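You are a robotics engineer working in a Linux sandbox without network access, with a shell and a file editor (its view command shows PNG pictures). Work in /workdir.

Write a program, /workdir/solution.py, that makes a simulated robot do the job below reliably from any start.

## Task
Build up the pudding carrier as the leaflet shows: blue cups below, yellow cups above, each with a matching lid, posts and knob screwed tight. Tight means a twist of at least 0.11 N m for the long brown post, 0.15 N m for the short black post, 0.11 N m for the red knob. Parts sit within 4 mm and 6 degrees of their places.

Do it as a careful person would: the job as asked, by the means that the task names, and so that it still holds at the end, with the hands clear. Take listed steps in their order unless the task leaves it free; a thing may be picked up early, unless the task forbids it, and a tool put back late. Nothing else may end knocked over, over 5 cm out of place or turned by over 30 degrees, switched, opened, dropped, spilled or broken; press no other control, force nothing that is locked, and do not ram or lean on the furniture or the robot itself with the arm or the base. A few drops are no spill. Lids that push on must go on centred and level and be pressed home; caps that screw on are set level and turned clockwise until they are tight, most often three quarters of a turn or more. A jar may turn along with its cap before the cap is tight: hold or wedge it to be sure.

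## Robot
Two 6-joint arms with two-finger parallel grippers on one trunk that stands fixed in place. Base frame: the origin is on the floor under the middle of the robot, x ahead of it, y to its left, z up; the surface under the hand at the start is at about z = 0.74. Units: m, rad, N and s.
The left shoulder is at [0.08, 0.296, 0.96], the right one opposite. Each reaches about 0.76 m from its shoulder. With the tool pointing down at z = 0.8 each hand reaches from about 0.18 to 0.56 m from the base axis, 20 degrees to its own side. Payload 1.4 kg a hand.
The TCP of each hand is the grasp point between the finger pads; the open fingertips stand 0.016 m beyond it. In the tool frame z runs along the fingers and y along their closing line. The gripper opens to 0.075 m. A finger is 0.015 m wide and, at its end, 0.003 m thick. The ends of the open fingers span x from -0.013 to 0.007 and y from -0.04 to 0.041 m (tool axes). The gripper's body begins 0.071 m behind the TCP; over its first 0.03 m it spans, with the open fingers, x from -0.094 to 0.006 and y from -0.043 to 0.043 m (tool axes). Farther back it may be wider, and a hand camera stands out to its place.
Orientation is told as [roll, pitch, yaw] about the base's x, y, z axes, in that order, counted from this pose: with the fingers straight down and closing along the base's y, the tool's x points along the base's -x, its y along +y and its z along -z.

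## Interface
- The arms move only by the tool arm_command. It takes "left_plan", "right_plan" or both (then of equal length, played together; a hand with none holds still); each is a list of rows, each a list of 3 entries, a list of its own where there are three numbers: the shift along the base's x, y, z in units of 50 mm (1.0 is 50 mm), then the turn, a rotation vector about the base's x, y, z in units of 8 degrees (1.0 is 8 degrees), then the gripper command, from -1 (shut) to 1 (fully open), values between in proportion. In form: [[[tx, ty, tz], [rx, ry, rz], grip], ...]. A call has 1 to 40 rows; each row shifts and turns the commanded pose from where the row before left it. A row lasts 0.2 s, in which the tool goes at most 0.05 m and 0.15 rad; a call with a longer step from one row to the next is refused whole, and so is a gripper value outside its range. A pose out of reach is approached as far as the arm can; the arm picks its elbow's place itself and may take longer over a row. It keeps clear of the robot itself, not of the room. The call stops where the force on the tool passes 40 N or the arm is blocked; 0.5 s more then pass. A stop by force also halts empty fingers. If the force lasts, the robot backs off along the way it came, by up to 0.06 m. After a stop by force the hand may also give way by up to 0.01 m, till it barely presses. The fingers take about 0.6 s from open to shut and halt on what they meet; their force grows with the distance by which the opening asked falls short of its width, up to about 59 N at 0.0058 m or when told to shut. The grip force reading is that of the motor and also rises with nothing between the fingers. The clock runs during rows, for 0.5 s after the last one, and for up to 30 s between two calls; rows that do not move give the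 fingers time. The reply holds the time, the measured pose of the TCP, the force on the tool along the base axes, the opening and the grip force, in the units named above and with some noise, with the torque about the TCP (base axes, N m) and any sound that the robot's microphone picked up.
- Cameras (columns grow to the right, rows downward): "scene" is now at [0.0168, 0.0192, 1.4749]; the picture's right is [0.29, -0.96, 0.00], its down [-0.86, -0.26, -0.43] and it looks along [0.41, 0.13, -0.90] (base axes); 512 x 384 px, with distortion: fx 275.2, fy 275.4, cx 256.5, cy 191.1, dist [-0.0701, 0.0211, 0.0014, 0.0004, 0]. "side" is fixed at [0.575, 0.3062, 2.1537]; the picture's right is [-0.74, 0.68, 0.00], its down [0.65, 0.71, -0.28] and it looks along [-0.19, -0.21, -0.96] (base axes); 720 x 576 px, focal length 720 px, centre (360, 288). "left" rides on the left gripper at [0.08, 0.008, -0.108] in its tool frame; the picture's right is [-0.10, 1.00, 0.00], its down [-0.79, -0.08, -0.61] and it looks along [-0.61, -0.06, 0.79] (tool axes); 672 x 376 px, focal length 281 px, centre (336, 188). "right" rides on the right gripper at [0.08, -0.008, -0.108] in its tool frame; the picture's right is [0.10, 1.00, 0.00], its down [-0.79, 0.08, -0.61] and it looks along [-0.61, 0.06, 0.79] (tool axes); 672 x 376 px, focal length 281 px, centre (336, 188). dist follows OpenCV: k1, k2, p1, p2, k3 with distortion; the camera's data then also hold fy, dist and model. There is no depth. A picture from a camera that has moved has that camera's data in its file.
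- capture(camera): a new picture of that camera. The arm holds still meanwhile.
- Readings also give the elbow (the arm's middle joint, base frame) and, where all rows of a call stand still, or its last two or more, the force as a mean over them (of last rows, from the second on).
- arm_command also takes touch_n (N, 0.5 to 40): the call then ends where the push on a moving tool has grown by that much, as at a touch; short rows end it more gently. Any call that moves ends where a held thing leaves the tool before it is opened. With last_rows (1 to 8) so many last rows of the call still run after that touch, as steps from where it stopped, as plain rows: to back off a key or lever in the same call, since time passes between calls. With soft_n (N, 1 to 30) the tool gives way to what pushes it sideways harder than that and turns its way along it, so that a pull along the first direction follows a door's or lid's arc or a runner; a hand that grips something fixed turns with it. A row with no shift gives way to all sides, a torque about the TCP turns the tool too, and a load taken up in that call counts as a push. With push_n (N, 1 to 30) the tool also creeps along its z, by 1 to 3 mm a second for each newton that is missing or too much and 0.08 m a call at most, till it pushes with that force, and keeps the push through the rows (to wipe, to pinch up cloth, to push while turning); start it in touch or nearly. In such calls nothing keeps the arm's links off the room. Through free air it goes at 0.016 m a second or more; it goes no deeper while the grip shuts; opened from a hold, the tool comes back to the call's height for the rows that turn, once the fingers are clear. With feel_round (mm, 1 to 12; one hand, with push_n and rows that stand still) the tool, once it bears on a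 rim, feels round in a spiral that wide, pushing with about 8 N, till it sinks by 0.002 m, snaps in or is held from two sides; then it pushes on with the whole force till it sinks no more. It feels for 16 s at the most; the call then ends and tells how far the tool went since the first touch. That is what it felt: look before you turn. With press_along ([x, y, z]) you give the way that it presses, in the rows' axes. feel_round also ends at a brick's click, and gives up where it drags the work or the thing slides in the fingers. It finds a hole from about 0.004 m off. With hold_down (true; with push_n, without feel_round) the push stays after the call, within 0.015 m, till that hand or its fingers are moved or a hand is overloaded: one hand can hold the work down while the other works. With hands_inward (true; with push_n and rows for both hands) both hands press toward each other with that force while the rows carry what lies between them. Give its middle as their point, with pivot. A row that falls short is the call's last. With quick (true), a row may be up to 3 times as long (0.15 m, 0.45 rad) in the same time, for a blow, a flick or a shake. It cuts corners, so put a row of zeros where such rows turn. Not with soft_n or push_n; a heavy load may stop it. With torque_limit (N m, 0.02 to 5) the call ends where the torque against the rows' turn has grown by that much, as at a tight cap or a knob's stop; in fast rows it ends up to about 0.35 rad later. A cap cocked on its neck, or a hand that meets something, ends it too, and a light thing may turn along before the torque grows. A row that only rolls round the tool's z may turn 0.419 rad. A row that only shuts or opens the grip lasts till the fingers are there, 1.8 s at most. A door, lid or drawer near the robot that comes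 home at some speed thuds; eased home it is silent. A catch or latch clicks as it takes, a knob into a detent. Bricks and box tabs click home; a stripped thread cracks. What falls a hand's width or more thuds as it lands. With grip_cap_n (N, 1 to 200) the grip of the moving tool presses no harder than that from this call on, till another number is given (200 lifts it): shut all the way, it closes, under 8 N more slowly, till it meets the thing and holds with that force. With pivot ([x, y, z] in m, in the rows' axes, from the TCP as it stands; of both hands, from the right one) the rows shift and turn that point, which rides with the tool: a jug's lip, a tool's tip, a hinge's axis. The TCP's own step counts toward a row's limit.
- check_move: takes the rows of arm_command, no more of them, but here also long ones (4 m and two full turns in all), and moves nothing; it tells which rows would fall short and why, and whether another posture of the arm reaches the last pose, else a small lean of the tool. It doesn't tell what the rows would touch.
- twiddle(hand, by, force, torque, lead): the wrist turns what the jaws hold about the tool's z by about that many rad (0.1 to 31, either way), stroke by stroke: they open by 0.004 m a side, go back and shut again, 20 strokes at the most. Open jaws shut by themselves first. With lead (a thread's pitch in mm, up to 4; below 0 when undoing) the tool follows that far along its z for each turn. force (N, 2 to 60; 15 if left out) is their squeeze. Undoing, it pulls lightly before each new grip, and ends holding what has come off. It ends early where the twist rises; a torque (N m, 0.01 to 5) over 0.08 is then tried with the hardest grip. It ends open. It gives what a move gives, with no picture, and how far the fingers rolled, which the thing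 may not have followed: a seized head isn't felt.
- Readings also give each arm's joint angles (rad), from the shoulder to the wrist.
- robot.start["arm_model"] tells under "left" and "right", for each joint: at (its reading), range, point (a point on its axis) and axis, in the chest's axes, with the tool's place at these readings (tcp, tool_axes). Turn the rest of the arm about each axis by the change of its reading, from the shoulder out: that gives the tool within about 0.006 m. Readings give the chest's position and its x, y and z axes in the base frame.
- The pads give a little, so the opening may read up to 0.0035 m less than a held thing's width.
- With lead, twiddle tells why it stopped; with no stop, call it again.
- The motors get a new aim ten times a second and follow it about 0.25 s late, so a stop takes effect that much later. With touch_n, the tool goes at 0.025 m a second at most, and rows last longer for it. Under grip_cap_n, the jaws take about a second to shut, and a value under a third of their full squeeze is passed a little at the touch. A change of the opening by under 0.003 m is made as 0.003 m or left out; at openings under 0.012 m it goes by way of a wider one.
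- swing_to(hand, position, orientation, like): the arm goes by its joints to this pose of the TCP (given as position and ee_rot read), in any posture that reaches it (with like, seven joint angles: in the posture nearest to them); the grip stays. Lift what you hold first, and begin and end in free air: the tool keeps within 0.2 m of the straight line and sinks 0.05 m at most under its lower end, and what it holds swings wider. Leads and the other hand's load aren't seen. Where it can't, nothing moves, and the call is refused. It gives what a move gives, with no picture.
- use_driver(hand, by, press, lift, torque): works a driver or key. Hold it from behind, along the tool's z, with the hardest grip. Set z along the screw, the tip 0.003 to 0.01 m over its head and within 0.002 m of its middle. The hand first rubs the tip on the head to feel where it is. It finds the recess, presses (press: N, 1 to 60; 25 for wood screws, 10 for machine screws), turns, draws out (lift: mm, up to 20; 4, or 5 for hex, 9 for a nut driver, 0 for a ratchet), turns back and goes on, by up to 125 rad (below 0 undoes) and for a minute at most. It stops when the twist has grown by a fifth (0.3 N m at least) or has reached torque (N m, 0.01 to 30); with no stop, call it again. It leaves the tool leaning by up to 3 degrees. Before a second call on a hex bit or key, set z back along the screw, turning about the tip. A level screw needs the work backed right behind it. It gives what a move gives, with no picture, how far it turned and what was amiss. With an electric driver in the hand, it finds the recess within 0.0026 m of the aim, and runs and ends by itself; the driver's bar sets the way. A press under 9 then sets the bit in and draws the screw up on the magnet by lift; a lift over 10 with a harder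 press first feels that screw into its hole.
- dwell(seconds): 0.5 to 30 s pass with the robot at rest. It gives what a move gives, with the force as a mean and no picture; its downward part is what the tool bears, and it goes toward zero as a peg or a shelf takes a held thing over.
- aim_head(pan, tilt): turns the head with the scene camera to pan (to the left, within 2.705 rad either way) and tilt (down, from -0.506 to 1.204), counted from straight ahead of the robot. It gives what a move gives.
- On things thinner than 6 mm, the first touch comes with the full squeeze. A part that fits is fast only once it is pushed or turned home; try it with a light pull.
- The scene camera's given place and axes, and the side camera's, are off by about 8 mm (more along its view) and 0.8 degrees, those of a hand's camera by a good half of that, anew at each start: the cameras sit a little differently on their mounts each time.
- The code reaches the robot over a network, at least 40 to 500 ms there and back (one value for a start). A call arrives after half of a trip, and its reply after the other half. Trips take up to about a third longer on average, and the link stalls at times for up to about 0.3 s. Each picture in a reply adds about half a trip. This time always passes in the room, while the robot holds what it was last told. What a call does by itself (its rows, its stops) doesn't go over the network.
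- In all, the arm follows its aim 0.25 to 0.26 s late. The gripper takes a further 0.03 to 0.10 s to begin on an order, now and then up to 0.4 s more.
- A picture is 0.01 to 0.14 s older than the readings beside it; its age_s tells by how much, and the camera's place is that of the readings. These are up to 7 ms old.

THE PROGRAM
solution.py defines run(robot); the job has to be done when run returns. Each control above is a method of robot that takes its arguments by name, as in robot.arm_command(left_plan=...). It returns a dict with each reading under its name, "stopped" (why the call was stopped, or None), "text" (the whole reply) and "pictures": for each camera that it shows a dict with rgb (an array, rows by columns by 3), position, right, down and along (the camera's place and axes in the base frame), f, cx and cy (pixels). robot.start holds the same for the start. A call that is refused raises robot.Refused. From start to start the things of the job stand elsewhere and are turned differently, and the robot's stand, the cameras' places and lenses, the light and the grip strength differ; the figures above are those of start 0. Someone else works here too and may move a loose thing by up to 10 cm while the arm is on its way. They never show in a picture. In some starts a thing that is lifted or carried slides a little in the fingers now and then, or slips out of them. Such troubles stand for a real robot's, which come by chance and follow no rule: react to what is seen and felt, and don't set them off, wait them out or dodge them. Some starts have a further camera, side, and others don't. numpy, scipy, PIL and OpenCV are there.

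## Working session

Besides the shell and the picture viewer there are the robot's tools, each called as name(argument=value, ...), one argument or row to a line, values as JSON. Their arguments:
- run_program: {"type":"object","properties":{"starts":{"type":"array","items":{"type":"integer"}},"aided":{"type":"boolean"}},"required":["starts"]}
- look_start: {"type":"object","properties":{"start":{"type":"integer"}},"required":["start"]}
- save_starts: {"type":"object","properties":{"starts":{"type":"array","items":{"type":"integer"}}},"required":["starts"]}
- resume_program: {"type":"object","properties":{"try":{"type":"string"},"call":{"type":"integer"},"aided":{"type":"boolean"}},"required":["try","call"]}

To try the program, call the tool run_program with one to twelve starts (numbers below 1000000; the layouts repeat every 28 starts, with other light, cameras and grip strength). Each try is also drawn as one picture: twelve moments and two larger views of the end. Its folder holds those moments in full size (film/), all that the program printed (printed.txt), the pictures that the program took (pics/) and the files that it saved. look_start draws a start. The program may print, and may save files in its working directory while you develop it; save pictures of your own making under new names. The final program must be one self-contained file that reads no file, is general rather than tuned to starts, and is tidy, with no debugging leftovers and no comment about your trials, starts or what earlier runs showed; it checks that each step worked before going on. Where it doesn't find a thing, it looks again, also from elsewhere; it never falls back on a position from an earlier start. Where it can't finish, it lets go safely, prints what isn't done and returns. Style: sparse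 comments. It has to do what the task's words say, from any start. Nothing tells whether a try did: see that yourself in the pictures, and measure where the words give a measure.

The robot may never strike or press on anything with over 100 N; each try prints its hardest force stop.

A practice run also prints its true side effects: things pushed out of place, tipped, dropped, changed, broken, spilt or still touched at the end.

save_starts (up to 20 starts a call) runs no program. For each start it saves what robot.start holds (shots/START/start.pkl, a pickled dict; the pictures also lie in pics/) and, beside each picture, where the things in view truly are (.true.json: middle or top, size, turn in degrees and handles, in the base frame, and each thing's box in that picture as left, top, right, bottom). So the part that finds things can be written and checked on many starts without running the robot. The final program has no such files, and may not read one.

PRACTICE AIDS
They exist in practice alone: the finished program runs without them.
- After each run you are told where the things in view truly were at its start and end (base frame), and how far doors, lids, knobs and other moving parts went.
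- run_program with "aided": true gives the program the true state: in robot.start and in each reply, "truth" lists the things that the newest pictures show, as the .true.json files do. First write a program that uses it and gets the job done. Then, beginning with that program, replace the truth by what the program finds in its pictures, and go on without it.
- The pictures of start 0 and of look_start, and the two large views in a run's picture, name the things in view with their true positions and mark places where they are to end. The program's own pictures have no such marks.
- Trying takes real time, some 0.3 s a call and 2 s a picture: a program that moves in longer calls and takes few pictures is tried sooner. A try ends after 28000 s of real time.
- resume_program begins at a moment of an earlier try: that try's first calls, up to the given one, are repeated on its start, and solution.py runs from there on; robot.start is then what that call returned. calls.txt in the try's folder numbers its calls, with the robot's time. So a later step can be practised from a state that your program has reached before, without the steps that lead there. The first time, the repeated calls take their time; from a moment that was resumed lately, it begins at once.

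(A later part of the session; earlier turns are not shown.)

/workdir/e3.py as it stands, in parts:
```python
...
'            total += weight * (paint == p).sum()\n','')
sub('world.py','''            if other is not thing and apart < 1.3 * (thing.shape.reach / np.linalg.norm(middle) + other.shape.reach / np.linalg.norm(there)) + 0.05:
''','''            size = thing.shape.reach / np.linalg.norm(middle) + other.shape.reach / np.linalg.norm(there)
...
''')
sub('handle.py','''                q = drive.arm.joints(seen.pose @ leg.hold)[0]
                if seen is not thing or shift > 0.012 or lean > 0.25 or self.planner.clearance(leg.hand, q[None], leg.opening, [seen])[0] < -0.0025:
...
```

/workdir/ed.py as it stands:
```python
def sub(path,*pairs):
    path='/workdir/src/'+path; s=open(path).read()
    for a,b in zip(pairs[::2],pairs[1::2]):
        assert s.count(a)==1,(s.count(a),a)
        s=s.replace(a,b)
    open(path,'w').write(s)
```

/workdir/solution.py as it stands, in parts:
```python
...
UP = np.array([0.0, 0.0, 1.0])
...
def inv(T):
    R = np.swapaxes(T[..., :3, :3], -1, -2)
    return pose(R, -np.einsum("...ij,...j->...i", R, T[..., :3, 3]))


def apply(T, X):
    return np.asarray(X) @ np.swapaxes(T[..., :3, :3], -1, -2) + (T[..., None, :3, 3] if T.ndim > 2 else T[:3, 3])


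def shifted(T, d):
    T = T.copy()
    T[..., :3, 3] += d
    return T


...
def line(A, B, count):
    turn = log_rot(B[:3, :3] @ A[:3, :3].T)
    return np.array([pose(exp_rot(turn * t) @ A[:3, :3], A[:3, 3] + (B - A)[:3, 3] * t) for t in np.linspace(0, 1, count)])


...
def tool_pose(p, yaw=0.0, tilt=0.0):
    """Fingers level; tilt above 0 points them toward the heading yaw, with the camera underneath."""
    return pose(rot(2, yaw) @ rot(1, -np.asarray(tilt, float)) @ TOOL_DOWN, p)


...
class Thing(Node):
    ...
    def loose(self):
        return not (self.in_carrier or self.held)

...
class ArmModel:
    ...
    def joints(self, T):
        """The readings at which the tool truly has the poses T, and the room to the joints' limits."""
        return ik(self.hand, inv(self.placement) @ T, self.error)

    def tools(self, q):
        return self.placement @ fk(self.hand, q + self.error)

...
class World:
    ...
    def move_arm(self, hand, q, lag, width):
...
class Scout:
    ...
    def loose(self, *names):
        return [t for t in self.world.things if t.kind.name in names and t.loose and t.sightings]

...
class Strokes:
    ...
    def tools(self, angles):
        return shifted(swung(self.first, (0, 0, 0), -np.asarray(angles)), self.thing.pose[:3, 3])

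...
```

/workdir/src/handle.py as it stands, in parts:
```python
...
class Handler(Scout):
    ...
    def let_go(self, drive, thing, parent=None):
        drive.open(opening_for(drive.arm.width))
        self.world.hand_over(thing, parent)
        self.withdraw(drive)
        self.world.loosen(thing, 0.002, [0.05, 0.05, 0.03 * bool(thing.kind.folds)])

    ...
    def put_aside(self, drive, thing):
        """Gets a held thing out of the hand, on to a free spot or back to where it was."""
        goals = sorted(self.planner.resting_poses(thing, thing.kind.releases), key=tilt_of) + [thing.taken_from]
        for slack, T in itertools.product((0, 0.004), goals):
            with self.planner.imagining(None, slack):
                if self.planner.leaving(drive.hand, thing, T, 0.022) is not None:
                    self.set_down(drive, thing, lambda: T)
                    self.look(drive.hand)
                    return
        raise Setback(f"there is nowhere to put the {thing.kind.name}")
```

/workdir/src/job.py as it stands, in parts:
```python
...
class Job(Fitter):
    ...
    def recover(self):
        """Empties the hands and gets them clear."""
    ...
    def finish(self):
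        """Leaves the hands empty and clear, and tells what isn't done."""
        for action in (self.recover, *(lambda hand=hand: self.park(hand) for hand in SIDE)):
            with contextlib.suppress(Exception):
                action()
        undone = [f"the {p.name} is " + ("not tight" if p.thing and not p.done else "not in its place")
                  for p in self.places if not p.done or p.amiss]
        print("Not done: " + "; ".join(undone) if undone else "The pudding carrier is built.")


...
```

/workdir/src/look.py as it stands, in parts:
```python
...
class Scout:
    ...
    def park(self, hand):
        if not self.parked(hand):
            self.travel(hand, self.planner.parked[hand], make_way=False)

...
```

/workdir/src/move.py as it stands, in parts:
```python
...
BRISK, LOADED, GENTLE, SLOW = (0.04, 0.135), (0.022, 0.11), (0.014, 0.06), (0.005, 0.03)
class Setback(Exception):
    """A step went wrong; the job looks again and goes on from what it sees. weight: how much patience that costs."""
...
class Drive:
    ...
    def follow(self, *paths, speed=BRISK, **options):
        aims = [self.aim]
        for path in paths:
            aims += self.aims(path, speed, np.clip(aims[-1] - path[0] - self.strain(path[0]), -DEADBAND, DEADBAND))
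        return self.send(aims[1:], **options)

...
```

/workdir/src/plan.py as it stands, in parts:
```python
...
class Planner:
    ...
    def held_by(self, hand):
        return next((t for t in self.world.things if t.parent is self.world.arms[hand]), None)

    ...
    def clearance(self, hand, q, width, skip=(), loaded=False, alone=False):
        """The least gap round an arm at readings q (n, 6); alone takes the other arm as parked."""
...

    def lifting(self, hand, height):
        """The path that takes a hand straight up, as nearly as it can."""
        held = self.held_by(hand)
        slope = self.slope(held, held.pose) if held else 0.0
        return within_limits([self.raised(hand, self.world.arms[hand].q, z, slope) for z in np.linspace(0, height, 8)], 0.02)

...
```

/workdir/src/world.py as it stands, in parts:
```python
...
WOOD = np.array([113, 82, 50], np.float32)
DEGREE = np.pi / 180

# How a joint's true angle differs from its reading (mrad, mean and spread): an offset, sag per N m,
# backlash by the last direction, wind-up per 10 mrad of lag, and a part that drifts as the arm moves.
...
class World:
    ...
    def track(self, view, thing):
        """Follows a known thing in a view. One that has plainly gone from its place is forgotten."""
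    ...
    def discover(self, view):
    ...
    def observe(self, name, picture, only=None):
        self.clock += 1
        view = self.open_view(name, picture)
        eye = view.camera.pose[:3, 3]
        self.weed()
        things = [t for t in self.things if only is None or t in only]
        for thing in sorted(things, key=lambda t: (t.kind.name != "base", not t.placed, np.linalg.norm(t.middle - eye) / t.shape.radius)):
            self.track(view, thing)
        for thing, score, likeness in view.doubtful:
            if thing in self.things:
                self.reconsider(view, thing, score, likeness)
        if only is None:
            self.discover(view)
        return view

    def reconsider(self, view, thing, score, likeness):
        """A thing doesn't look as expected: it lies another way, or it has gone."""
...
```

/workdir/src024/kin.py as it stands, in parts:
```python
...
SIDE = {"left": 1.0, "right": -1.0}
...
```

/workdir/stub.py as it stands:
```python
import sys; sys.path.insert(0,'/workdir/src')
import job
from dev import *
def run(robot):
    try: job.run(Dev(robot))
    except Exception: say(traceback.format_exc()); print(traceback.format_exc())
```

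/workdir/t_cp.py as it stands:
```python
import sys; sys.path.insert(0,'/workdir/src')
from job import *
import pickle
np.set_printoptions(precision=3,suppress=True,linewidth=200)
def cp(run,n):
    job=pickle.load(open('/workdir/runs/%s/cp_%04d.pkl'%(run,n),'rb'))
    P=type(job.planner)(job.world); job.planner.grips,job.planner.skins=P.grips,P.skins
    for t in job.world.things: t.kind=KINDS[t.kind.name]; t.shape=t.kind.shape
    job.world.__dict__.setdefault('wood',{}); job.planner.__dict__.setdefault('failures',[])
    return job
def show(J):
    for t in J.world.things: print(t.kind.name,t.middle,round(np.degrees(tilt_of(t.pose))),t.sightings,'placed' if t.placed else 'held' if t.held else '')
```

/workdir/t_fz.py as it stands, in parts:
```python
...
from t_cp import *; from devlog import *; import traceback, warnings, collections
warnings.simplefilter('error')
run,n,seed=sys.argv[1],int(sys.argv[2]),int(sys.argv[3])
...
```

```bash
cd /workdir && export OMP_NUM_THREADS=1 OPENBLAS_NUM_THREADS=1; sed -i "s/warnings.simplefilter('error')/warnings.simplefilter('error',RuntimeWarning)/" t_fz.py; python - <<'E'
from ed import sub
sub('world.py','''            self.track(view, thing)
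        for thing, score, likeness in view.doubtful:
            if thing in self.things:
                self.reconsider(view, thing, score, likeness)
        if only is None:
            self.discover(view)
''','''            with contextlib.suppress(*NUMERIC_ERRORS):
                self.track(view, thing)
        with contextlib.suppress(*NUMERIC_ERRORS):
            for thing, score, likeness in view.doubtful:
                if thing in self.things:
                    self.reconsider(view, thing, score, likeness)
            if only is None:
                self.discover(view)
''','''DEGREE = np.pi / 180
''','''DEGREE = np.pi / 180
NUMERIC_ERRORS = cv2.error, np.linalg.LinAlgError, ValueError
''')
sub('handle.py','''        raise Setback(f"there is nowhere to put the {thing.kind.name}")
''','''        raise Setback(f"there is nowhere to put the {thing.kind.name}")

    def lower(self, hand):
        """Sets down what a hand still holds on whatever is under it."""
        drive, thing = self.drives[hand], self.planner.held_by(hand)
        if thing:
            path = self.planner.lifting(hand, -0.3, 150)
            gaps = self.planner.clearance(hand, path, drive.arm.width, loaded=True)
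            drive.follow(path[:(gaps < min(gaps[0], 0.002) - 0.002).argmax() + 2], speed=SLOW, touching=True, expect=[""])
            self.let_go(drive, thing)
''')
sub('plan.py','''    def lifting(self, hand, height):''','''    def lifting(self, hand, height, count=8):''',"np.linspace(0, height, 8)]","np.linspace(0, height, count)]")
sub('job.py','''        for action in (self.recover, *(lambda hand=hand: self.park(hand) for hand in SIDE)):
            with contextlib.suppress(Exception):
                action()
''','''        with contextlib.suppress(Exception):
            self.recover()
        for action, hand in itertools.product((self.lower, self.park), SIDE):
            with contextlib.suppress(Exception):
                action(hand)
''')
E
grep -n "def drawn_in" -A14 src/kin.py; cat src/screw.py
```

```text
141:def drawn_in(q, bend):
142-    """The readings q with the wrist drawn toward the shoulder till the elbow has at least that bend."""
143-    return q + np.maximum(bend - bend_of(q), 0)[..., None] * (0, -0.49, 1, -0.51, 0, 0)
144-
145-
146-def room_of(q):
147-    return np.minimum(q - Q_LOW, Q_HIGH - q).min(-1)
148-
149-
150-def within_limits(q, room):
151-    return np.clip(q, Q_LOW + room, Q_HIGH - room)
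152-
153-
154-def read_pose(reply, hand):
155-    R = Rotation.from_euler("xyz", reply[hand + "_ee_rot"]).as_matrix() @ TOOL_DOWN
from handle import *

TURNING, TIGHTENING, SNUG = (0.03, 0.11), (0.008, 0.025), 0.07


class Twist:
    """The torque that a part needs and the one aimed at, the grip for it, and a push that keeps the base from turning.
    Each part gets less than the one under it, which would else turn on and take the tier along."""

    def __init__(self, needed, aimed, grip, push=0.0):
        self.needed, self.aimed, self.grip, self.push = needed, aimed, grip, push


class Fitter(Handler):
    """Slides parts over studs and screws them tight."""

    @property
    def base(self):
        return self.world.of("base")[0]

    def jostled(self, shift, turn, tip=0.005):
        """The base isn't fixed, and the tier tips on its stud: whatever touches the carrier may move them."""
        self.world.loosen(self.base, [shift, shift, 0], [0, 0, turn])
        for tier in self.world.of("tier"):
            if tier.placed:
                self.world.loosen(tier, [0.0002, 0.0002, 0.0005], [tip, tip, turn])

    def slide_on(self, drive, thing, site, tip, rest, parent):
        """Lowers a held thing over a stud whose tip is that high over the pose site(), to the height rest, and lets go."""
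        tool = self.hover(drive, thing, site, tip + 0.018, watched=True)
        for attempt in range(6):
            drive.go(tool(tip + 0.006))
            self.check_hold(drive, thing)
            drive.home_in(tool(tip + 0.004), thing.T[:3, 3], (0.0009, 0.0009, 0.0025), 6)
            say("  over", drive.left * 1000, np.sqrt(np.diag(self.world.spread(thing, parent))) * 1000, "turn", between(site(), thing.pose)[3:] / DEGREE)  #dev
            for height in sorted({max(tip - 0.012, rest - 0.004), rest - 0.004}, reverse=True):
                drive.go(tool(height), SLOW, touching=True)
                say("  slid", (thing.pose - site())[:3, 3] * 1000, "turn", between(site(), thing.pose)[3:] / DEGREE)  #dev
                if (thing.pose - site())[2, 3] > max(height, rest) + 0.005:
                    break
            self.jostled(0.001, 0.005)
            self.world.loosen(thing, 0.001, [0.02, 0.02, 0.05 * bool(thing.kind.folds)])
            self.check_hold(drive, thing)
            turn = offset(drive.arm.tool, tool(0))[5] * bool(thing.kind.folds)
            say("  on stud", self.height_on_stud(thing, site(), parent) * 1000, (thing.pose - site())[:3, 3] * 1000, turn / DEGREE, np.sqrt(np.diag(self.world.spread(thing, parent))) * 1000)  #dev
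            strict = attempt < 3
            if self.height_on_stud(thing, site(), parent) < rest + (0.0022 if strict else 0.0035) and abs(turn) < (2 if strict else 4) * DEGREE:
                self.let_go(drive, thing, parent)
                return
        raise Setback(f"the {thing.kind.name} doesn't go over its stud")

    def height_on_stud(self, thing, site, parent):
        """How high a thing is over its place, given that it is centred on it."""
        d, S = -(inv(thing.pose) @ site)[:3, 3], self.world.spread(thing, parent)
        return d[2] - S[2, :2] @ np.linalg.solve(S[:2, :2] + np.eye(2) * 0.0007 ** 2, d[:2])

    def screw(self, thing, site, twist):
        """Turns a thing down its stud to the pose site(), till it stands the twist without giving."""
        strokes, torque = Strokes(self, thing), twist.aimed
        for attempt in range(12):
            if strokes.run_down(twist.push / 2) < 0.7 and attempt:
                torque = max(0.92 * torque, twist.needed + 0.03)
            if strokes.tighten(twist, torque):
                if strokes.turned > 12 or (thing.pose - site())[2, 3] < 0.002:
                    self.withdraw(strokes.drive)
                    return
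                strokes.undo(twist.grip)
        raise Setback(f"the {thing.kind.name} doesn't come tight")


class Strokes:
    """One hand's strokes round an upright part on the carrier; angles count clockwise."""

    def __init__(self, fitter, thing):
        (low, high, self.width), self.fitter, self.thing = thing.kind.bands[0], fitter, thing
        way = fitter.planner.strokes(thing, (low + high) / 2, self.width)
        if not way:
            raise Setback(f"there is no room to turn the {thing.kind.name}")
        hand, first, self.span = way
        say("screw", thing.kind.name, hand, self.span / DEGREE, 180 - tilt_of(first) / DEGREE)  #dev
        self.first, self.drive, self.opening = shifted(first, -thing.pose[:3, 3]), fitter.drives[hand], self.width + 0.014
        self.turned = 0.0
        fitter.park(other_than(hand))
        fitter.travel(hand, self.drive.arm.joints(backed(self.tools(0), SHORT_STAND_OFF))[0], self.opening)
        fitter.look(hand)
        self.drive.go(self.tools(0))

    def tools(self, angles):
        return shifted(swung(self.first, (0, 0, 0), -np.asarray(angles)), self.thing.pose[:3, 3])

    @property
    def angle(self):
        return self.span / 2 - log_rot(self.drive.arm.tool[:3, :3] @ self.tools(self.span / 2)[:3, :3].T)[2]

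    def swing(self, end, speed, **options):
        return self.drive.follow(self.drive.arm.joints(self.tools(np.linspace(self.angle, end, 30)))[0], speed=speed, **options)

    def look(self):
        self.fitter.look(self.drive.hand, [t for t in self.fitter.world.things if t.in_carrier])

    def make(self, start, angle, speed, force, limit, push=0.0):
        """One stroke; gives how far it went and whether the torque passed the limit."""
        fitter, drive = self.fitter, self.drive
        if abs(self.angle - start) > 0.04:
            self.swing(start, BRISK)
        self.look()
        drive.home_in(self.tools(start), within=(0.0015, 0.0015, 0.002), tries=3)
        if abs(drive.close(force) - self.width) > 0.005:
            raise Setback(f"the grip missed the {self.thing.kind.name}")
        if push:
            drive.press(push)
        stopped = self.swing(start + angle, speed, torque_limit=limit, touching=True, expect=[""])
        reached = self.angle - start
        reply = drive.reply  #dev
        self.turned += reached
        drive.open(self.opening)
        fitter.jostled(0.001, 0.012)
        fitter.world.loosen(self.thing, [0.0002, 0.0002, 0.0004], [0.003, 0.003, 0])
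        self.look()
        fitter.robot.stroke(fitter, self, limit, reached, stopped, reply)  #dev
        return reached, bool(stopped) and "torque" in stopped

    def run_down(self, push):
        """Strokes with a grip so light that it slips before the base turns, till two in a row meet resistance; gives their sum."""
        before, snug = self.turned, False
        for _ in range(20):
            reached, resisted = self.make(0, self.span, TURNING, 0.5 / self.width, SNUG, push)
            if snug and resisted and reached < 0.5:
                break
            snug = resisted
        return self.turned - before

    def tighten(self, twist, torque):
        """Slow strokes with a firm grip, till two in a row reach the torque almost at once; tells whether all reached it."""
        gains = []
        for aside in (0, -0.3, 0.3, 0, -0.3):
            reached, resisted = self.make(max(self.span / 2 - 0.2 + aside, 0), 0.4, TIGHTENING, twist.grip, torque, twist.push)
            gains.append(reached)
            if not resisted or len(gains) > 2 and max(gains[-2:]) < 3.5 * DEGREE:
                break
        return resisted

    def undo(self, force):
        """Turns a part that binds high on its thread back off it."""
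        for _ in range(int(self.turned / self.span) + 2):
            self.make(self.span, -self.span, TURNING, force, 0.5)
```

```bash
cd /workdir && export OMP_NUM_THREADS=1 OPENBLAS_NUM_THREADS=1; python - <<'E'
from ed import sub
sub('plan.py','''    def lifting(self, hand, height, count=8):''','''    def lifting(self, hand, height):''',"np.linspace(0, height, count)]","np.linspace(0, height, 8)]")
sub('handle.py',"            path = self.planner.lifting(hand, -0.3, 150)\n","            path = drive.arm.joints(line(drive.arm.tool, shifted(drive.arm.tool, -0.4 * UP), 200))[0]\n")
E
cat > t.py <<'E'
from t_cp import *
J=cp('027_start104',287); W=J.world; t=J.loose('yellow cup')[0]; h='left'; arm=W.arms[h]
W.move_arm(h,arm.joints(tool_pose((.36,.2,.95)))[0],np.zeros(6),.055); t.parent=arm; t.T=inv(tool_pose((0,0,.03)))
class D:
    def __init__(s): s.arm=arm
    def follow(s,p,**k): print(len(p),apply(arm.tools(p[-1])@t.T,(0,0,0)))
J.drives[h]=D(); J.let_go=lambda *a:None; J.lower(h)
E
python t.py 2>&1 | tail -5; python build.py; python lint.py | grep -v shadows | head; cp solution.py sol_029.py; cp stub.py solution.py
```

```text
85 [0.36  0.201 0.751]
2614 lines; longest 145
```

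run_program(
  starts=[14,42,70,126,125,41,130,38,283,291,292,295],
  aided=true,
)

```text
start 14: the program ran to its end; ended at 1699 s after 995 calls; force stops 0; side effects: none; picture: runs/030_start14/film.png
truly, at the start (base frame, m): upper tier middle [0.519, -0.185, 0.764], turned -90.0 degrees; blue pudding cup middle [0.532, 0.191, 0.775], turned 1.0 degrees; blue cup lid middle [0.484, 0.396, 0.767], turned 32.0 degrees; blue pudding cup middle [0.459, 0.287, 0.775], turned -90.0 degrees; blue cup lid middle [0.325, 0.216, 0.767], turned 175.0 degrees; blue pudding cup middle [0.313, -0.11, 0.775], turned -152.0 degrees; blue cup lid middle [0.301, -0.023, 0.767], turned 25.0 degrees; yellow pudding cup middle [0.533, 0.29, 0.775], turned -104.0 degrees; yellow cup lid middle [0.359, 0.287, 0.767], turned -90.0 degrees; yellow pudding cup middle [0.637, 0.382, 0.769], turned -61.0 degrees; yellow cup lid middle [0.365, 0.423, 0.767], turned 41.0 degrees; yellow pudding cup middle [0.434, 0.198, 0.775], turned 176.0 degrees; yellow cup lid middle [0.46, -0.339, 0.763], turned 25.0 degrees; long brown post middle [0.339, 0.11, 0.806], turned -90.0 degrees; short black post middle [0.339, 0.05, 0.792], turned -90.0 degrees; red knob middle [0.351, -0.395, 0.753], turned -118.0 degrees
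truly, at the end (base frame, m): upper tier middle [0.478, 0.051, 0.849], turned -88.0 degrees; blue pudding cup middle [0.423, 0.051, 0.788], turned 166.0 degrees; blue cup lid middle [0.506, 0.096, 0.816], turned 87.0 degrees; blue pudding cup middle [0.505, 0.097, 0.788], turned -44.0 degrees; blue cup lid middle [0.504, 0.006, 0.816], turned 62.0 degrees; blue pudding cup middle [0.504, 0.005, 0.788], turned 139.0 degrees; blue cup lid middle [0.423, 0.051, 0.816], turned -34.0 degrees; yellow pudding cup middle [0.505, 0.098, 0.863], turned -93.0 degrees; yellow cup lid middle [0.508, 0.004, 0.891], turned -63.0 degrees; yellow pudding cup middle [0.424, 0.05, 0.863], turned -90.0 degrees; yellow cup lid middle [0.504, 0.098, 0.891], turned 78.0 degrees; yellow pudding cup middle [0.507, 0.005, 0.863], turned -157.0 degrees; yellow cup lid middle [0.426, 0.05, 0.891], turned 161.0 degrees; long brown post middle [0.479, 0.051, 0.819], turned 160.0 degrees; short black post middle [0.479, 0.051, 0.897], turned -70.0 degrees; red knob middle [0.479, 0.051, 0.936], turned -43.0 degrees
Setback: the knob doesn't go over its stud
Setback: the left arm has run into something
The pudding carrier is built.

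start 42: the program ran to its end; ended at 1515 s after 870 calls; force stops 0; side effects: none; picture: runs/030_start42/film.png
truly, at the start (base frame, m): upper tier middle [0.519, -0.185, 0.764], turned -90.0 degrees; blue pudding cup middle [0.532, 0.191, 0.775], turned 1.0 degrees; blue cup lid middle [0.484, 0.396, 0.767], turned 32.0 degrees; blue pudding cup middle [0.459, 0.287, 0.775], turned -90.0 degrees; blue cup lid middle [0.325, 0.216, 0.767], turned 175.0 degrees; blue pudding cup middle [0.313, -0.11, 0.775], turned -152.0 degrees; blue cup lid middle [0.301, -0.023, 0.767], turned 25.0 degrees; yellow pudding cup middle [0.533, 0.29, 0.775], turned -104.0 degrees; yellow cup lid middle [0.359, 0.287, 0.767], turned -90.0 degrees; yellow pudding cup middle [0.637, 0.381, 0.769], turned -61.0 degrees; yellow cup lid middle [0.365, 0.423, 0.767], turned 41.0 degrees; yellow pudding cup middle [0.434, 0.198, 0.775], turned 176.0 degrees; yellow cup lid middle [0.46, -0.34, 0.763], turned 25.0 degrees; long brown post middle [0.339, 0.11, 0.806], turned -90.0 degrees; short black post middle [0.339, 0.05, 0.792], turned -90.0 degrees; red knob middle [0.351, -0.395, 0.753], turned -118.0 degrees
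truly, at the end (base frame, m): upper tier middle [0.478, 0.051, 0.849], turned -89.0 degrees; blue pudding cup middle [0.426, 0.051, 0.788], turned 171.0 degrees; blue cup lid middle [0.506, 0.005, 0.816], turned 72.0 degrees; blue pudding cup middle [0.506, 0.005, 0.788], turned -80.0 degrees; blue cup lid middle [0.426, 0.05, 0.816], turned 107.0 degrees; blue pudding cup middle [0.505, 0.097, 0.788], turned -122.0 degrees; blue cup lid middle [0.504, 0.097, 0.816], turned 85.0 degrees; yellow pudding cup middle [0.507, 0.006, 0.863], turned -93.0 degrees; yellow cup lid middle [0.506, 0.006, 0.891], turned -79.0 degrees; yellow pudding cup middle [0.424, 0.05, 0.863], turned -91.0 degrees; yellow cup lid middle [0.503, 0.097, 0.891], turned 77.0 degrees; yellow pudding cup middle [0.504, 0.097, 0.863], turned -113.0 degrees; yellow cup lid middle [0.424, 0.05, 0.891], turned 165.0 degrees; long brown post middle [0.479, 0.051, 0.819], turned 165.0 degrees; short black post middle [0.479, 0.051, 0.897], turned -70.0 degrees; red knob middle [0.479, 0.051, 0.936], turned 24.0 degrees
Setback: the left arm has run into something
The pudding carrier is built.

start 70: the program ran to its end; ended at 1517 s after 778 calls; force stops 0; side effects: none; picture: runs/030_start70/film.png
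truly, at the start (base frame, m): upper tier middle [0.519, -0.185, 0.764], turned -90.0 degrees; blue pudding cup middle [0.532, 0.191, 0.775], turned 1.0 degrees; blue cup lid middle [0.484, 0.396, 0.767], turned 32.0 degrees; blue pudding cup middle [0.459, 0.287, 0.775], turned -90.0 degrees; blue cup lid middle [0.325, 0.216, 0.767], turned 175.0 degrees; blue pudding cup middle [0.313, -0.11, 0.775], turned -152.0 degrees; blue cup lid middle [0.301, -0.023, 0.767], turned 25.0 degrees; yellow pudding cup middle [0.533, 0.29, 0.775], turned -104.0 degrees; yellow cup lid middle [0.359, 0.287, 0.767], turned -90.0 degrees; yellow pudding cup middle [0.637, 0.381, 0.769], turned -61.0 degrees; yellow cup lid middle [0.365, 0.423, 0.767], turned 41.0 degrees; yellow pudding cup middle [0.434, 0.198, 0.775], turned 176.0 degrees; yellow cup lid middle [0.46, -0.34, 0.763], turned 25.0 degrees; long brown post middle [0.339, 0.11, 0.806], turned -90.0 degrees; short black post middle [0.339, 0.05, 0.792], turned -90.0 degrees; red knob middle [0.351, -0.395, 0.753], turned -118.0 degrees
truly, at the end (base frame, m): upper tier middle [0.478, 0.051, 0.849], turned -88.0 degrees; blue pudding cup middle [0.504, 0.097, 0.788], turned -18.0 degrees; blue cup lid middle [0.503, 0.096, 0.816], turned 88.0 degrees; blue pudding cup middle [0.504, 0.006, 0.788], turned -79.0 degrees; blue cup lid middle [0.425, 0.049, 0.816], turned 112.0 degrees; blue pudding cup middle [0.425, 0.05, 0.788], turned -6.0 degrees; blue cup lid middle [0.504, 0.005, 0.816], turned 76.0 degrees; yellow pudding cup middle [0.505, 0.097, 0.863], turned -79.0 degrees; yellow cup lid middle [0.509, 0.006, 0.891], turned -64.0 degrees; yellow pudding cup middle [0.425, 0.05, 0.863], turned -91.0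 degrees; yellow cup lid middle [0.504, 0.098, 0.891], turned 77.0 degrees; yellow pudding cup middle [0.508, 0.005, 0.863], turned -158.0 degrees; yellow cup lid middle [0.426, 0.051, 0.891], turned 166.0 degrees; long brown post middle [0.478, 0.051, 0.819], turned 160.0 degrees; short black post middle [0.478, 0.051, 0.897], turned -70.0 degrees; red knob middle [0.478, 0.051, 0.936], turned -116.0 degrees
The pudding carrier is built.

start 126: the program ran to its end; ended at 1559 s after 849 calls; force stops 0; side effects: none; picture: runs/030_start126/film.png
truly, at the start (base frame, m): upper tier middle [0.519, -0.185, 0.764], turned -90.0 degrees; blue pudding cup middle [0.532, 0.191, 0.775], turned 1.0 degrees; blue cup lid middle [0.484, 0.396, 0.767], turned 32.0 degrees; blue pudding cup middle [0.459, 0.287, 0.775], turned -90.0 degrees; blue cup lid middle [0.325, 0.216, 0.767], turned 175.0 degrees; blue pudding cup middle [0.313, -0.11, 0.775], turned -152.0 degrees; blue cup lid middle [0.301, -0.023, 0.767], turned 25.0 degrees; yellow pudding cup middle [0.533, 0.29, 0.775], turned -104.0 degrees; yellow cup lid middle [0.359, 0.287, 0.767], turned -90.0 degrees; yellow pudding cup middle [0.637, 0.381, 0.769], turned -61.0 degrees; yellow cup lid middle [0.365, 0.423, 0.767], turned 41.0 degrees; yellow pudding cup middle [0.434, 0.198, 0.775], turned 176.0 degrees; yellow cup lid middle [0.46, -0.34, 0.763], turned 25.0 degrees; long brown post middle [0.339, 0.11, 0.806], turned -90.0 degrees; short black post middle [0.339, 0.05, 0.792], turned -90.0 degrees; red knob middle [0.351, -0.395, 0.753], turned -118.0 degrees
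truly, at the end (base frame, m): upper tier middle [0.478, 0.051, 0.849], turned -90.0 degrees; blue pudding cup middle [0.506, 0.003, 0.788], turned 41.0 degrees; blue cup lid middle [0.506, 0.003, 0.816], turned 72.0 degrees; blue pudding cup middle [0.425, 0.05, 0.788], turned 135.0 degrees; blue cup lid middle [0.505, 0.097, 0.816], turned -129.0 degrees; blue pudding cup middle [0.506, 0.097, 0.788], turned -128.0 degrees; blue cup lid middle [0.425, 0.049, 0.816], turned -41.0 degrees; yellow pudding cup middle [0.504, 0.004, 0.863], turned -125.0 degrees; yellow cup lid middle [0.506, 0.095, 0.891], turned -70.0 degrees; yellow pudding cup middle [0.425, 0.049, 0.863], turned -107.0 degrees; yellow cup lid middle [0.506, 0.004, 0.891], turned 11.0 degrees; yellow pudding cup middle [0.506, 0.096, 0.863], turned -113.0 degrees; yellow cup lid middle [0.426, 0.05, 0.891], turned 170.0 degrees; long brown post middle [0.479, 0.05, 0.819], turned -44.0 degrees; short black post middle [0.479, 0.05, 0.897], turned -71.0 degrees; red knob middle [0.479, 0.05, 0.936], turned 132.0 degrees
The pudding carrier is built.

start 125: the program ran to its end; ended at 1963 s after 995 calls; force stops 0; side effects: none; picture: runs/030_start125/film.png
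truly, at the start (base frame, m): upper tier middle [0.575, -0.352, 0.764], turned -167.0 degrees; blue pudding cup middle [0.609, 0.1, 0.775], turned -90.0 degrees; blue cup lid middle [0.505, 0.283, 0.767], turned -60.0 degrees; blue pudding cup middle [0.529, 0.203, 0.775], turned -91.0 degrees; blue cup lid middle [0.36, -0.039, 0.767], turned 103.0 degrees; blue pudding cup middle [0.42, -0.182, 0.775], turned 1.0 degrees; blue cup lid middle [0.393, -0.258, 0.767], turned 13.0 degrees; yellow pudding cup middle [0.646, 0.187, 0.775], turned 34.0 degrees; yellow cup lid middle [0.359, 0.22, 0.767], turned -164.0 degrees; yellow pudding cup middle [0.632, 0.318, 0.775], turned 160.0 degrees; yellow cup lid middle [0.393, 0.31, 0.767], turned 161.0 degrees; yellow pudding cup middle [0.509, 0.1, 0.775], turned -90.0 degrees; yellow cup lid middle [0.355, -0.387, 0.767], turned -70.0 degrees; long brown post middle [0.668, 0.067, 0.767], turned 22.0 degrees; short black post middle [0.615, -0.213, 0.766], turned 38.0 degrees; red knob middle [0.495, -0.201, 0.767], turned -86.0 degrees
truly, at the end (base frame, m): upper tier middle [0.528, -0.05, 0.849], turned 153.0 degrees; blue pudding cup middle [0.555, -0.094, 0.788], turned -119.0 degrees; blue cup lid middle [0.556, -0.095, 0.816], turned -106.0 degrees; blue pudding cup middle [0.554, -0.004, 0.788], turned -68.0 degrees; blue cup lid middle [0.554, -0.005, 0.816], turned -161.0 degrees; blue pudding cup middle [0.476, -0.05, 0.788], turned 138.0 degrees; blue cup lid middle [0.476, -0.051, 0.816], turned -45.0 degrees; yellow pudding cup middle [0.476, -0.052, 0.863], turned 98.0 degrees; yellow cup lid middle [0.554, -0.003, 0.891], turned -106.0 degrees; yellow pudding cup middle [0.554, -0.003, 0.863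], turned 102.0 degrees; yellow cup lid middle [0.477, -0.053, 0.891], turned -166.0 degrees; yellow pudding cup middle [0.558, -0.095, 0.863], turned -37.0 degrees; yellow cup lid middle [0.558, -0.094, 0.891], turned 42.0 degrees; long brown post middle [0.528, -0.05, 0.819], turned 61.0 degrees; short black post middle [0.528, -0.05, 0.897], turned 68.0 degrees; red knob middle [0.528, -0.05, 0.936], turned -62.0 degrees
Setback: the long post has gone from its place
Setback: the long post can't be gripped where it lies
Setback: the long post can't be set down as it is held
The pudding carrier is built.

start 41: the program ran to its end; ended at 1707 s after 877 calls; force stops 0; side effects: none; picture: runs/030_start41/film.png
truly, at the start (base frame, m): upper tier middle [0.575, -0.352, 0.764], turned -167.0 degrees; blue pudding cup middle [0.609, 0.1, 0.775], turned -90.0 degrees; blue cup lid middle [0.505, 0.283, 0.767], turned -60.0 degrees; blue pudding cup middle [0.529, 0.203, 0.775], turned -91.0 degrees; blue cup lid middle [0.36, -0.039, 0.767], turned 103.0 degrees; blue pudding cup middle [0.42, -0.182, 0.775], turned 1.0 degrees; blue cup lid middle [0.393, -0.258, 0.767], turned 13.0 degrees; yellow pudding cup middle [0.646, 0.187, 0.775], turned 34.0 degrees; yellow cup lid middle [0.359, 0.22, 0.767], turned -164.0 degrees; yellow pudding cup middle [0.632, 0.318, 0.775], turned 160.0 degrees; yellow cup lid middle [0.393, 0.31, 0.767], turned 161.0 degrees; yellow pudding cup middle [0.509, 0.1, 0.775], turned -90.0 degrees; yellow cup lid middle [0.355, -0.387, 0.767], turned -70.0 degrees; long brown post middle [0.668, 0.067, 0.767], turned 22.0 degrees; short black post middle [0.615, -0.213, 0.766], turned 38.0 degrees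; red knob middle [0.495, -0.201, 0.767], turned -86.0 degrees
truly, at the end (base frame, m): upper tier middle [0.529, -0.049, 0.849], turned 153.0 degrees; blue pudding cup middle [0.475, -0.052, 0.788], turned -88.0 degrees; blue cup lid middle [0.558, -0.093, 0.816], turned 16.0 degrees; blue pudding cup middle [0.555, -0.002, 0.788], turned -74.0 degrees; blue cup lid middle [0.555, -0.003, 0.816], turned 144.0 degrees; blue pudding cup middle [0.558, -0.094, 0.788], turned 18.0 degrees; blue cup lid middle [0.474, -0.052, 0.816], turned -45.0 degrees; yellow pudding cup middle [0.477, -0.052, 0.863], turned -25.0 degrees; yellow cup lid middle [0.478, -0.053, 0.891], turned -146.0 degrees; yellow pudding cup middle [0.552, 0.0, 0.863], turned 152.0 degrees; yellow cup lid middle [0.56, -0.095, 0.891], turned 154.0 degrees; yellow pudding cup middle [0.559, -0.094, 0.863], turned -119.0 degrees; yellow cup lid middle [0.553, -0.001, 0.891], turned 50.0 degrees; long brown post middle [0.529, -0.049, 0.819], turned 19.0 degrees; short black post middle [0.529, -0.049, 0.897], turned 85.0 degrees; red knob middle [0.529, -0.049, 0.936], turned -160.0 degrees
The pudding carrier is built.

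start 130: the program ran to its end; ended at 1833 s after 1003 calls; force stops 0; side effects: none; picture: runs/030_start130/film.png
truly, at the start (base frame, m): upper tier middle [0.519, -0.185, 0.764], turned -90.0 degrees; blue pudding cup middle [0.636, 0.125, 0.769], turned 171.0 degrees; blue cup lid middle [0.444, 0.417, 0.767], turned -175.0 degrees; blue pudding cup middle [0.638, 0.388, 0.768], turned -100.0 degrees; blue cup lid middle [0.446, 0.283, 0.767], turned 42.0 degrees; blue pudding cup middle [0.379, -0.114, 0.775], turned 6.0 degrees; blue cup lid middle [0.488, -0.321, 0.767], turned 160.0 degrees; yellow pudding cup middle [0.538, 0.327, 0.775], turned -60.0 degrees; yellow cup lid middle [0.313, 0.276, 0.767], turned 20.0 degrees; yellow pudding cup middle [0.552, 0.448, 0.769], turned -8.0 degrees; yellow cup lid middle [0.357, 0.395, 0.767], turned 95.0 degrees; yellow pudding cup middle [0.459, 0.2, 0.775], turned -90.0 degrees; yellow cup lid middle [0.379, -0.283, 0.767], turned 141.0 degrees; long brown post middle [0.332, 0.119, 0.767], turned 22.0 degrees; short black post middle [0.353, -0.188, 0.766], turned 29.0 degrees; red knob middle [0.339, -0.01, 0.767], turned -90.0 degrees
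truly, at the end (base frame, m): upper tier middle [0.478, 0.051, 0.849], turned -86.0 degrees; blue pudding cup middle [0.426, 0.047, 0.788], turned 172.0 degrees; blue cup lid middle [0.509, 0.004, 0.816], turned 48.0 degrees; blue pudding cup middle [0.504, 0.098, 0.788], turned -149.0 degrees; blue cup lid middle [0.505, 0.098, 0.816], turned 106.0 degrees; blue pudding cup middle [0.508, 0.004, 0.788], turned -30.0 degrees; blue cup lid middle [0.425, 0.047, 0.816], turned -83.0 degrees; yellow pudding cup middle [0.507, 0.007, 0.863], turned -77.0 degrees; yellow cup lid middle [0.503, 0.097, 0.891], turned 44.0 degrees; yellow pudding cup middle [0.425, 0.049, 0.863], turned -106.0 degrees; yellow cup lid middle [0.424, 0.05, 0.891], turned -7.0 degrees; yellow pudding cup middle [0.502, 0.097, 0.863], turned -32.0 degrees; yellow cup lid middle [0.507, 0.008, 0.891], turned -111.0 degrees; long brown post middle [0.478, 0.051, 0.819], turned 131.0 degrees; short black post middle [0.478, 0.051, 0.897], turned 141.0 degrees; red knob middle [0.478, 0.051, 0.936], turned -56.0 degrees
Setback: the left arm stopped: stopped in row 7 (left hand): the held thing left the tool; the commanded pose is now the measured one
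Setback: the short post doesn't sit in its place
The pudding carrier is built.

start 38: the program ran to its end; ended at 1889 s after 961 calls; force stops 0; side effects: none; picture: runs/030_start38/film.png
truly, at the start (base frame, m): upper tier middle [0.421, -0.29, 0.764], turned -179.0 degrees; blue pudding cup middle [0.492, 0.151, 0.775], turned 103.0 degrees; blue cup lid middle [0.413, 0.353, 0.767], turned -92.0 degrees; blue pudding cup middle [0.316, 0.339, 0.775], turned -39.0 degrees; blue cup lid middle [0.363, 0.228, 0.767], turned -98.0 degrees; blue pudding cup middle [0.284, -0.14, 0.775], turned 50.0 degrees; blue cup lid middle [0.259, -0.237, 0.767], turned -90.0 degrees; yellow pudding cup middle [0.254, 0.137, 0.775], turned -106.0 degrees; yellow cup lid middle [0.204, 0.023, 0.767], turned -139.0 degrees; yellow pudding cup middle [0.507, 0.368, 0.775], turned -116.0 degrees; yellow cup lid middle [0.188, 0.332, 0.762], turned 83.0 degrees; yellow pudding cup middle [0.359, 0.15, 0.775], turned -90.0 degrees; yellow cup lid middle [0.242, -0.365, 0.767], turned 174.0 degrees; long brown post middle [0.402, -0.126, 0.767], turned 22.0 degrees; short black post middle [0.214, -0.052, 0.766], turned 151.0 degrees; red knob middle [0.177, -0.152, 0.756], turned 113.0 degrees
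truly, at the end (base frame, m): upper tier middle [0.378, 0.001, 0.849], turned 151.0 degrees; blue pudding cup middle [0.324, 0.001, 0.788], turned -32.0 degrees; blue cup lid middle [0.405, -0.046, 0.816], turned -57.0 degrees; blue pudding cup middle [0.404, 0.048, 0.788], turned -24.0 degrees; blue cup lid middle [0.404, 0.047, 0.816], turned -137.0 degrees; blue pudding cup middle [0.406, -0.045, 0.788], turned 115.0 degrees; blue cup lid middle [0.325, 0.0, 0.816], turned -35.0 degrees; yellow pudding cup middle [0.325, -0.001, 0.863], turned -170.0 degrees; yellow cup lid middle [0.405, 0.046, 0.891], turned 29.0 degrees; yellow pudding cup middle [0.407, -0.046, 0.863], turned 141.0 degrees; yellow cup lid middle [0.325, -0.001, 0.891], turned -99.0 degrees; yellow pudding cup middle [0.404, 0.046, 0.863], turned 130.0 degrees; yellow cup lid middle [0.407, -0.046, 0.891], turned 136.0 degrees; long brown post middle [0.378, 0.001, 0.819], turned -166.0 degrees; short black post middle [0.378, 0.001, 0.897], turned -67.0 degrees; red knob middle [0.378, 0.001, 0.936], turned -11.0 degrees
The pudding carrier is built.

start 283: the program ran to its end; ended at 1608 s after 908 calls; force stops 0; side effects: none; picture: runs/030_start283/film.png
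truly, at the start (base frame, m): upper tier middle [0.568, -0.399, 0.764], turned 92.0 degrees; blue pudding cup middle [0.588, 0.244, 0.775], turned 180.0 degrees; blue cup lid middle [0.589, 0.133, 0.767], turned 18.0 degrees; blue pudding cup middle [0.686, 0.107, 0.769], turned -133.0 degrees; blue cup lid middle [0.405, 0.135, 0.767], turned -7.0 degrees; blue pudding cup middle [0.544, -0.244, 0.775], turned -128.0 degrees; blue cup lid middle [0.412, -0.279, 0.767], turned -36.0 degrees; yellow pudding cup middle [0.686, -0.03, 0.769], turned 65.0 degrees; yellow cup lid middle [0.364, -0.097, 0.767], turned 143.0 degrees; yellow pudding cup middle [0.334, 0.233, 0.77], turned 97.0 degrees; yellow cup lid middle [0.428, 0.225, 0.767], turned -144.0 degrees; yellow pudding cup middle [0.494, 0.045, 0.775], turned 58.0 degrees; yellow cup lid middle [0.389, -0.442, 0.767], turned -55.0 degrees; long brown post middle [0.32, -0.285, 0.753], turned 175.0 degrees; short black post middle [0.34, -0.183, 0.76], turned 138.0 degrees; red knob middle [0.659, -0.112, 0.767], turned 48.0 degrees
truly, at the end (base frame, m): upper tier middle [0.529, -0.1, 0.849], turned 150.0 degrees; blue pudding cup middle [0.557, -0.146, 0.788], turned -130.0 degrees; blue cup lid middle [0.475, -0.102, 0.816], turned 37.0 degrees; blue pudding cup middle [0.475, -0.101, 0.788], turned -152.0 degrees; blue cup lid middle [0.558, -0.054, 0.816], turned -87.0 degrees; blue pudding cup middle [0.556, -0.053, 0.788], turned -84.0 degrees; blue cup lid middle [0.557, -0.147, 0.816], turned -111.0 degrees; yellow pudding cup middle [0.558, -0.146, 0.863], turned 77.0 degrees; yellow cup lid middle [0.559, -0.146, 0.891], turned 53.0 degrees; yellow pudding cup middle [0.477, -0.1, 0.863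], turned -9.0 degrees; yellow cup lid middle [0.478, -0.1, 0.891], turned -110.0 degrees; yellow pudding cup middle [0.556, -0.052, 0.863], turned 98.0 degrees; yellow cup lid middle [0.556, -0.052, 0.891], turned 75.0 degrees; long brown post middle [0.529, -0.1, 0.819], turned -73.0 degrees; short black post middle [0.529, -0.1, 0.897], turned 121.0 degrees; red knob middle [0.529, -0.1, 0.936], turned -8.0 degrees
The pudding carrier is built.

start 291: the program ran to its end; ended at 1566 s after 820 calls; force stops 0; side effects: none; picture: runs/030_start291/film.png
truly, at the start (base frame, m): upper tier middle [0.495, -0.325, 0.764], turned 80.0 degrees; blue pudding cup middle [0.534, 0.154, 0.775], turned -153.0 degrees; blue cup lid middle [0.406, 0.344, 0.767], turned 156.0 degrees; blue pudding cup middle [0.392, 0.236, 0.775], turned 127.0 degrees; blue cup lid middle [0.309, 0.15, 0.767], turned -90.0 degrees; blue pudding cup middle [0.281, -0.246, 0.775], turned -50.0 degrees; blue cup lid middle [0.54, -0.158, 0.767], turned -29.0 degrees; yellow pudding cup middle [0.52, 0.247, 0.775], turned -106.0 degrees; yellow cup lid middle [0.237, 0.273, 0.762], turned -163.0 degrees; yellow pudding cup middle [0.511, 0.374, 0.775], turned 40.0 degrees; yellow cup lid middle [0.265, 0.389, 0.763], turned 143.0 degrees; yellow pudding cup middle [0.388, 0.136, 0.775], turned 169.0 degrees; yellow cup lid middle [0.325, -0.375, 0.767], turned -54.0 degrees; long brown post middle [0.214, 0.105, 0.753], turned 180.0 degrees; short black post middle [0.319, 0.209, 0.766], turned -65.0 degrees; red knob middle [0.291, -0.073, 0.767], turned -28.0 degrees
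truly, at the end (base frame, m): upper tier middle [0.429, 0.0, 0.849], turned 28.0 degrees; blue pudding cup middle [0.456, 0.046, 0.788], turned 142.0 degrees; blue cup lid middle [0.457, -0.045, 0.816], turned 106.0 degrees; blue pudding cup middle [0.375, 0.001, 0.788], turned -8.0 degrees; blue cup lid middle [0.455, 0.045, 0.816], turned -65.0 degrees; blue pudding cup middle [0.457, -0.046, 0.788], turned -80.0 degrees; blue cup lid middle [0.375, 0.002, 0.816], turned 127.0 degrees; yellow pudding cup middle [0.376, 0.001, 0.863], turned -140.0 degrees; yellow cup lid middle [0.377, 0.002, 0.891], turned 45.0 degrees; yellow pudding cup middle [0.454, -0.047, 0.863], turned -43.0 degrees; yellow cup lid middle [0.455, -0.047, 0.891], turned 7.0 degrees; yellow pudding cup middle [0.459, 0.045, 0.863], turned 141.0 degrees; yellow cup lid middle [0.46, 0.045, 0.891], turned 78.0 degrees; long brown post middle [0.429, 0.0, 0.819], turned 46.0 degrees; short black post middle [0.429, 0.0, 0.897], turned 90.0 degrees; red knob middle [0.429, 0.0, 0.936], turned -86.0 degrees
The pudding carrier is built.

start 292: the program ran to its end; ended at 1946 s after 905 calls; force stops 0; side effects: none; picture: runs/030_start292/film.png
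truly, at the start (base frame, m): upper tier middle [0.449, -0.395, 0.764], turned 90.0 degrees; blue pudding cup middle [0.505, -0.255, 0.775], turned -164.0 degrees; blue cup lid middle [0.433, 0.239, 0.767], turned -121.0 degrees; blue pudding cup middle [0.409, 0.137, 0.775], turned -90.0 degrees; blue cup lid middle [0.257, -0.023, 0.767], turned 13.0 degrees; blue pudding cup middle [0.269, -0.251, 0.775], turned -164.0 degrees; blue cup lid middle [0.309, -0.337, 0.767], turned -90.0 degrees; yellow pudding cup middle [0.527, 0.164, 0.775], turned 39.0 degrees; yellow cup lid middle [0.289, 0.143, 0.767], turned -79.0 degrees; yellow pudding cup middle [0.539, 0.273, 0.775], turned -104.0 degrees; yellow cup lid middle [0.305, 0.279, 0.767], turned 148.0 degrees; yellow pudding cup middle [0.409, 0.05, 0.775], turned -90.0 degrees; yellow cup lid middle [0.309, -0.424, 0.767], turned -90.0 degrees; long brown post middle [0.563, -0.098, 0.766], turned -123.0 degrees; short black post middle [0.257, -0.431, 0.766], turned 13.0 degrees; red knob middle [0.298, -0.095, 0.767], turned 45.0 degrees
truly, at the end (base frame, m): upper tier middle [0.429, -0.1, 0.849], turned 31.0 degrees; blue pudding cup middle [0.458, -0.053, 0.788], turned -128.0 degrees; blue cup lid middle [0.458, -0.054, 0.816], turned -132.0 degrees; blue pudding cup middle [0.375, -0.102, 0.788], turned -11.0 degrees; blue cup lid middle [0.457, -0.145, 0.816], turned 39.0 degrees; blue pudding cup middle [0.456, -0.146, 0.788], turned 176.0 degrees; blue cup lid middle [0.375, -0.101, 0.816], turned -26.0 degrees; yellow pudding cup middle [0.455, -0.053, 0.863], turned 15.0 degrees; yellow cup lid middle [0.455, -0.054, 0.891], turned 179.0 degrees; yellow pudding cup middle [0.458, -0.146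, 0.863], turned -63.0 degrees; yellow cup lid middle [0.459, -0.146, 0.891], turned 94.0 degrees; yellow pudding cup middle [0.377, -0.102, 0.863], turned 158.0 degrees; yellow cup lid middle [0.378, -0.102, 0.891], turned -54.0 degrees; long brown post middle [0.429, -0.1, 0.819], turned -121.0 degrees; short black post middle [0.429, -0.1, 0.897], turned -142.0 degrees; red knob middle [0.429, -0.1, 0.936], turned 49.0 degrees
Setback: the left arm stopped: stopped in row 1 (left hand): the held thing left the tool; the commanded pose is now the measured one
Setback: the tier doesn't sit in its place
The pudding carrier is built.

start 295: the program ran to its end; ended at 1574 s after 772 calls; force stops 0; side effects: none; picture: runs/030_start295/film.png
truly, at the start (base frame, m): upper tier middle [0.469, -0.185, 0.764], turned -90.0 degrees; blue pudding cup middle [0.526, 0.193, 0.775], turned -170.0 degrees; blue cup lid middle [0.341, 0.38, 0.767], turned 117.0 degrees; blue pudding cup middle [0.446, 0.285, 0.775], turned -155.0 degrees; blue cup lid middle [0.264, 0.144, 0.767], turned -29.0 degrees; blue pudding cup middle [0.391, -0.326, 0.775], turned 13.0 degrees; blue cup lid middle [0.309, -0.187, 0.767], turned -90.0 degrees; yellow pudding cup middle [0.563, 0.12, 0.775], turned 94.0 degrees; yellow cup lid middle [0.309, 0.287, 0.767], turned -90.0 degrees; yellow pudding cup middle [0.563, 0.356, 0.775], turned -20.0 degrees; yellow cup lid middle [0.251, 0.404, 0.767], turned 49.0 degrees; yellow pudding cup middle [0.409, 0.2, 0.775], turned -90.0 degrees; yellow cup lid middle [0.24, -0.262, 0.763], turned -81.0 degrees; long brown post middle [0.58, 0.234, 0.764], turned -76.0 degrees; short black post middle [0.289, 0.05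, 0.792], turned -90.0 degrees; red knob middle [0.277, -0.046, 0.767], turned -143.0 degrees
truly, at the end (base frame, m): upper tier middle [0.428, 0.05, 0.849], turned -87.0 degrees; blue pudding cup middle [0.454, 0.098, 0.788], turned 140.0 degrees; blue cup lid middle [0.457, 0.002, 0.816], turned -27.0 degrees; blue pudding cup middle [0.456, 0.003, 0.788], turned -85.0 degrees; blue cup lid middle [0.375, 0.052, 0.816], turned -93.0 degrees; blue pudding cup middle [0.375, 0.051, 0.788], turned 149.0 degrees; blue cup lid middle [0.455, 0.097, 0.816], turned -59.0 degrees; yellow pudding cup middle [0.376, 0.048, 0.863], turned 147.0 degrees; yellow cup lid middle [0.458, 0.004, 0.891], turned -97.0 degrees; yellow pudding cup middle [0.453, 0.098, 0.863], turned -67.0 degrees; yellow cup lid middle [0.454, 0.098, 0.891], turned 97.0 degrees; yellow pudding cup middle [0.457, 0.005, 0.863], turned -37.0 degrees; yellow cup lid middle [0.375, 0.048, 0.891], turned 59.0 degrees; long brown post middle [0.429, 0.05, 0.819], turned 146.0 degrees; short black post middle [0.429, 0.05, 0.897], turned 7.0 degrees; red knob middle [0.429, 0.05, 0.936], turned -71.0 degrees
The pudding carrier is built.
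```

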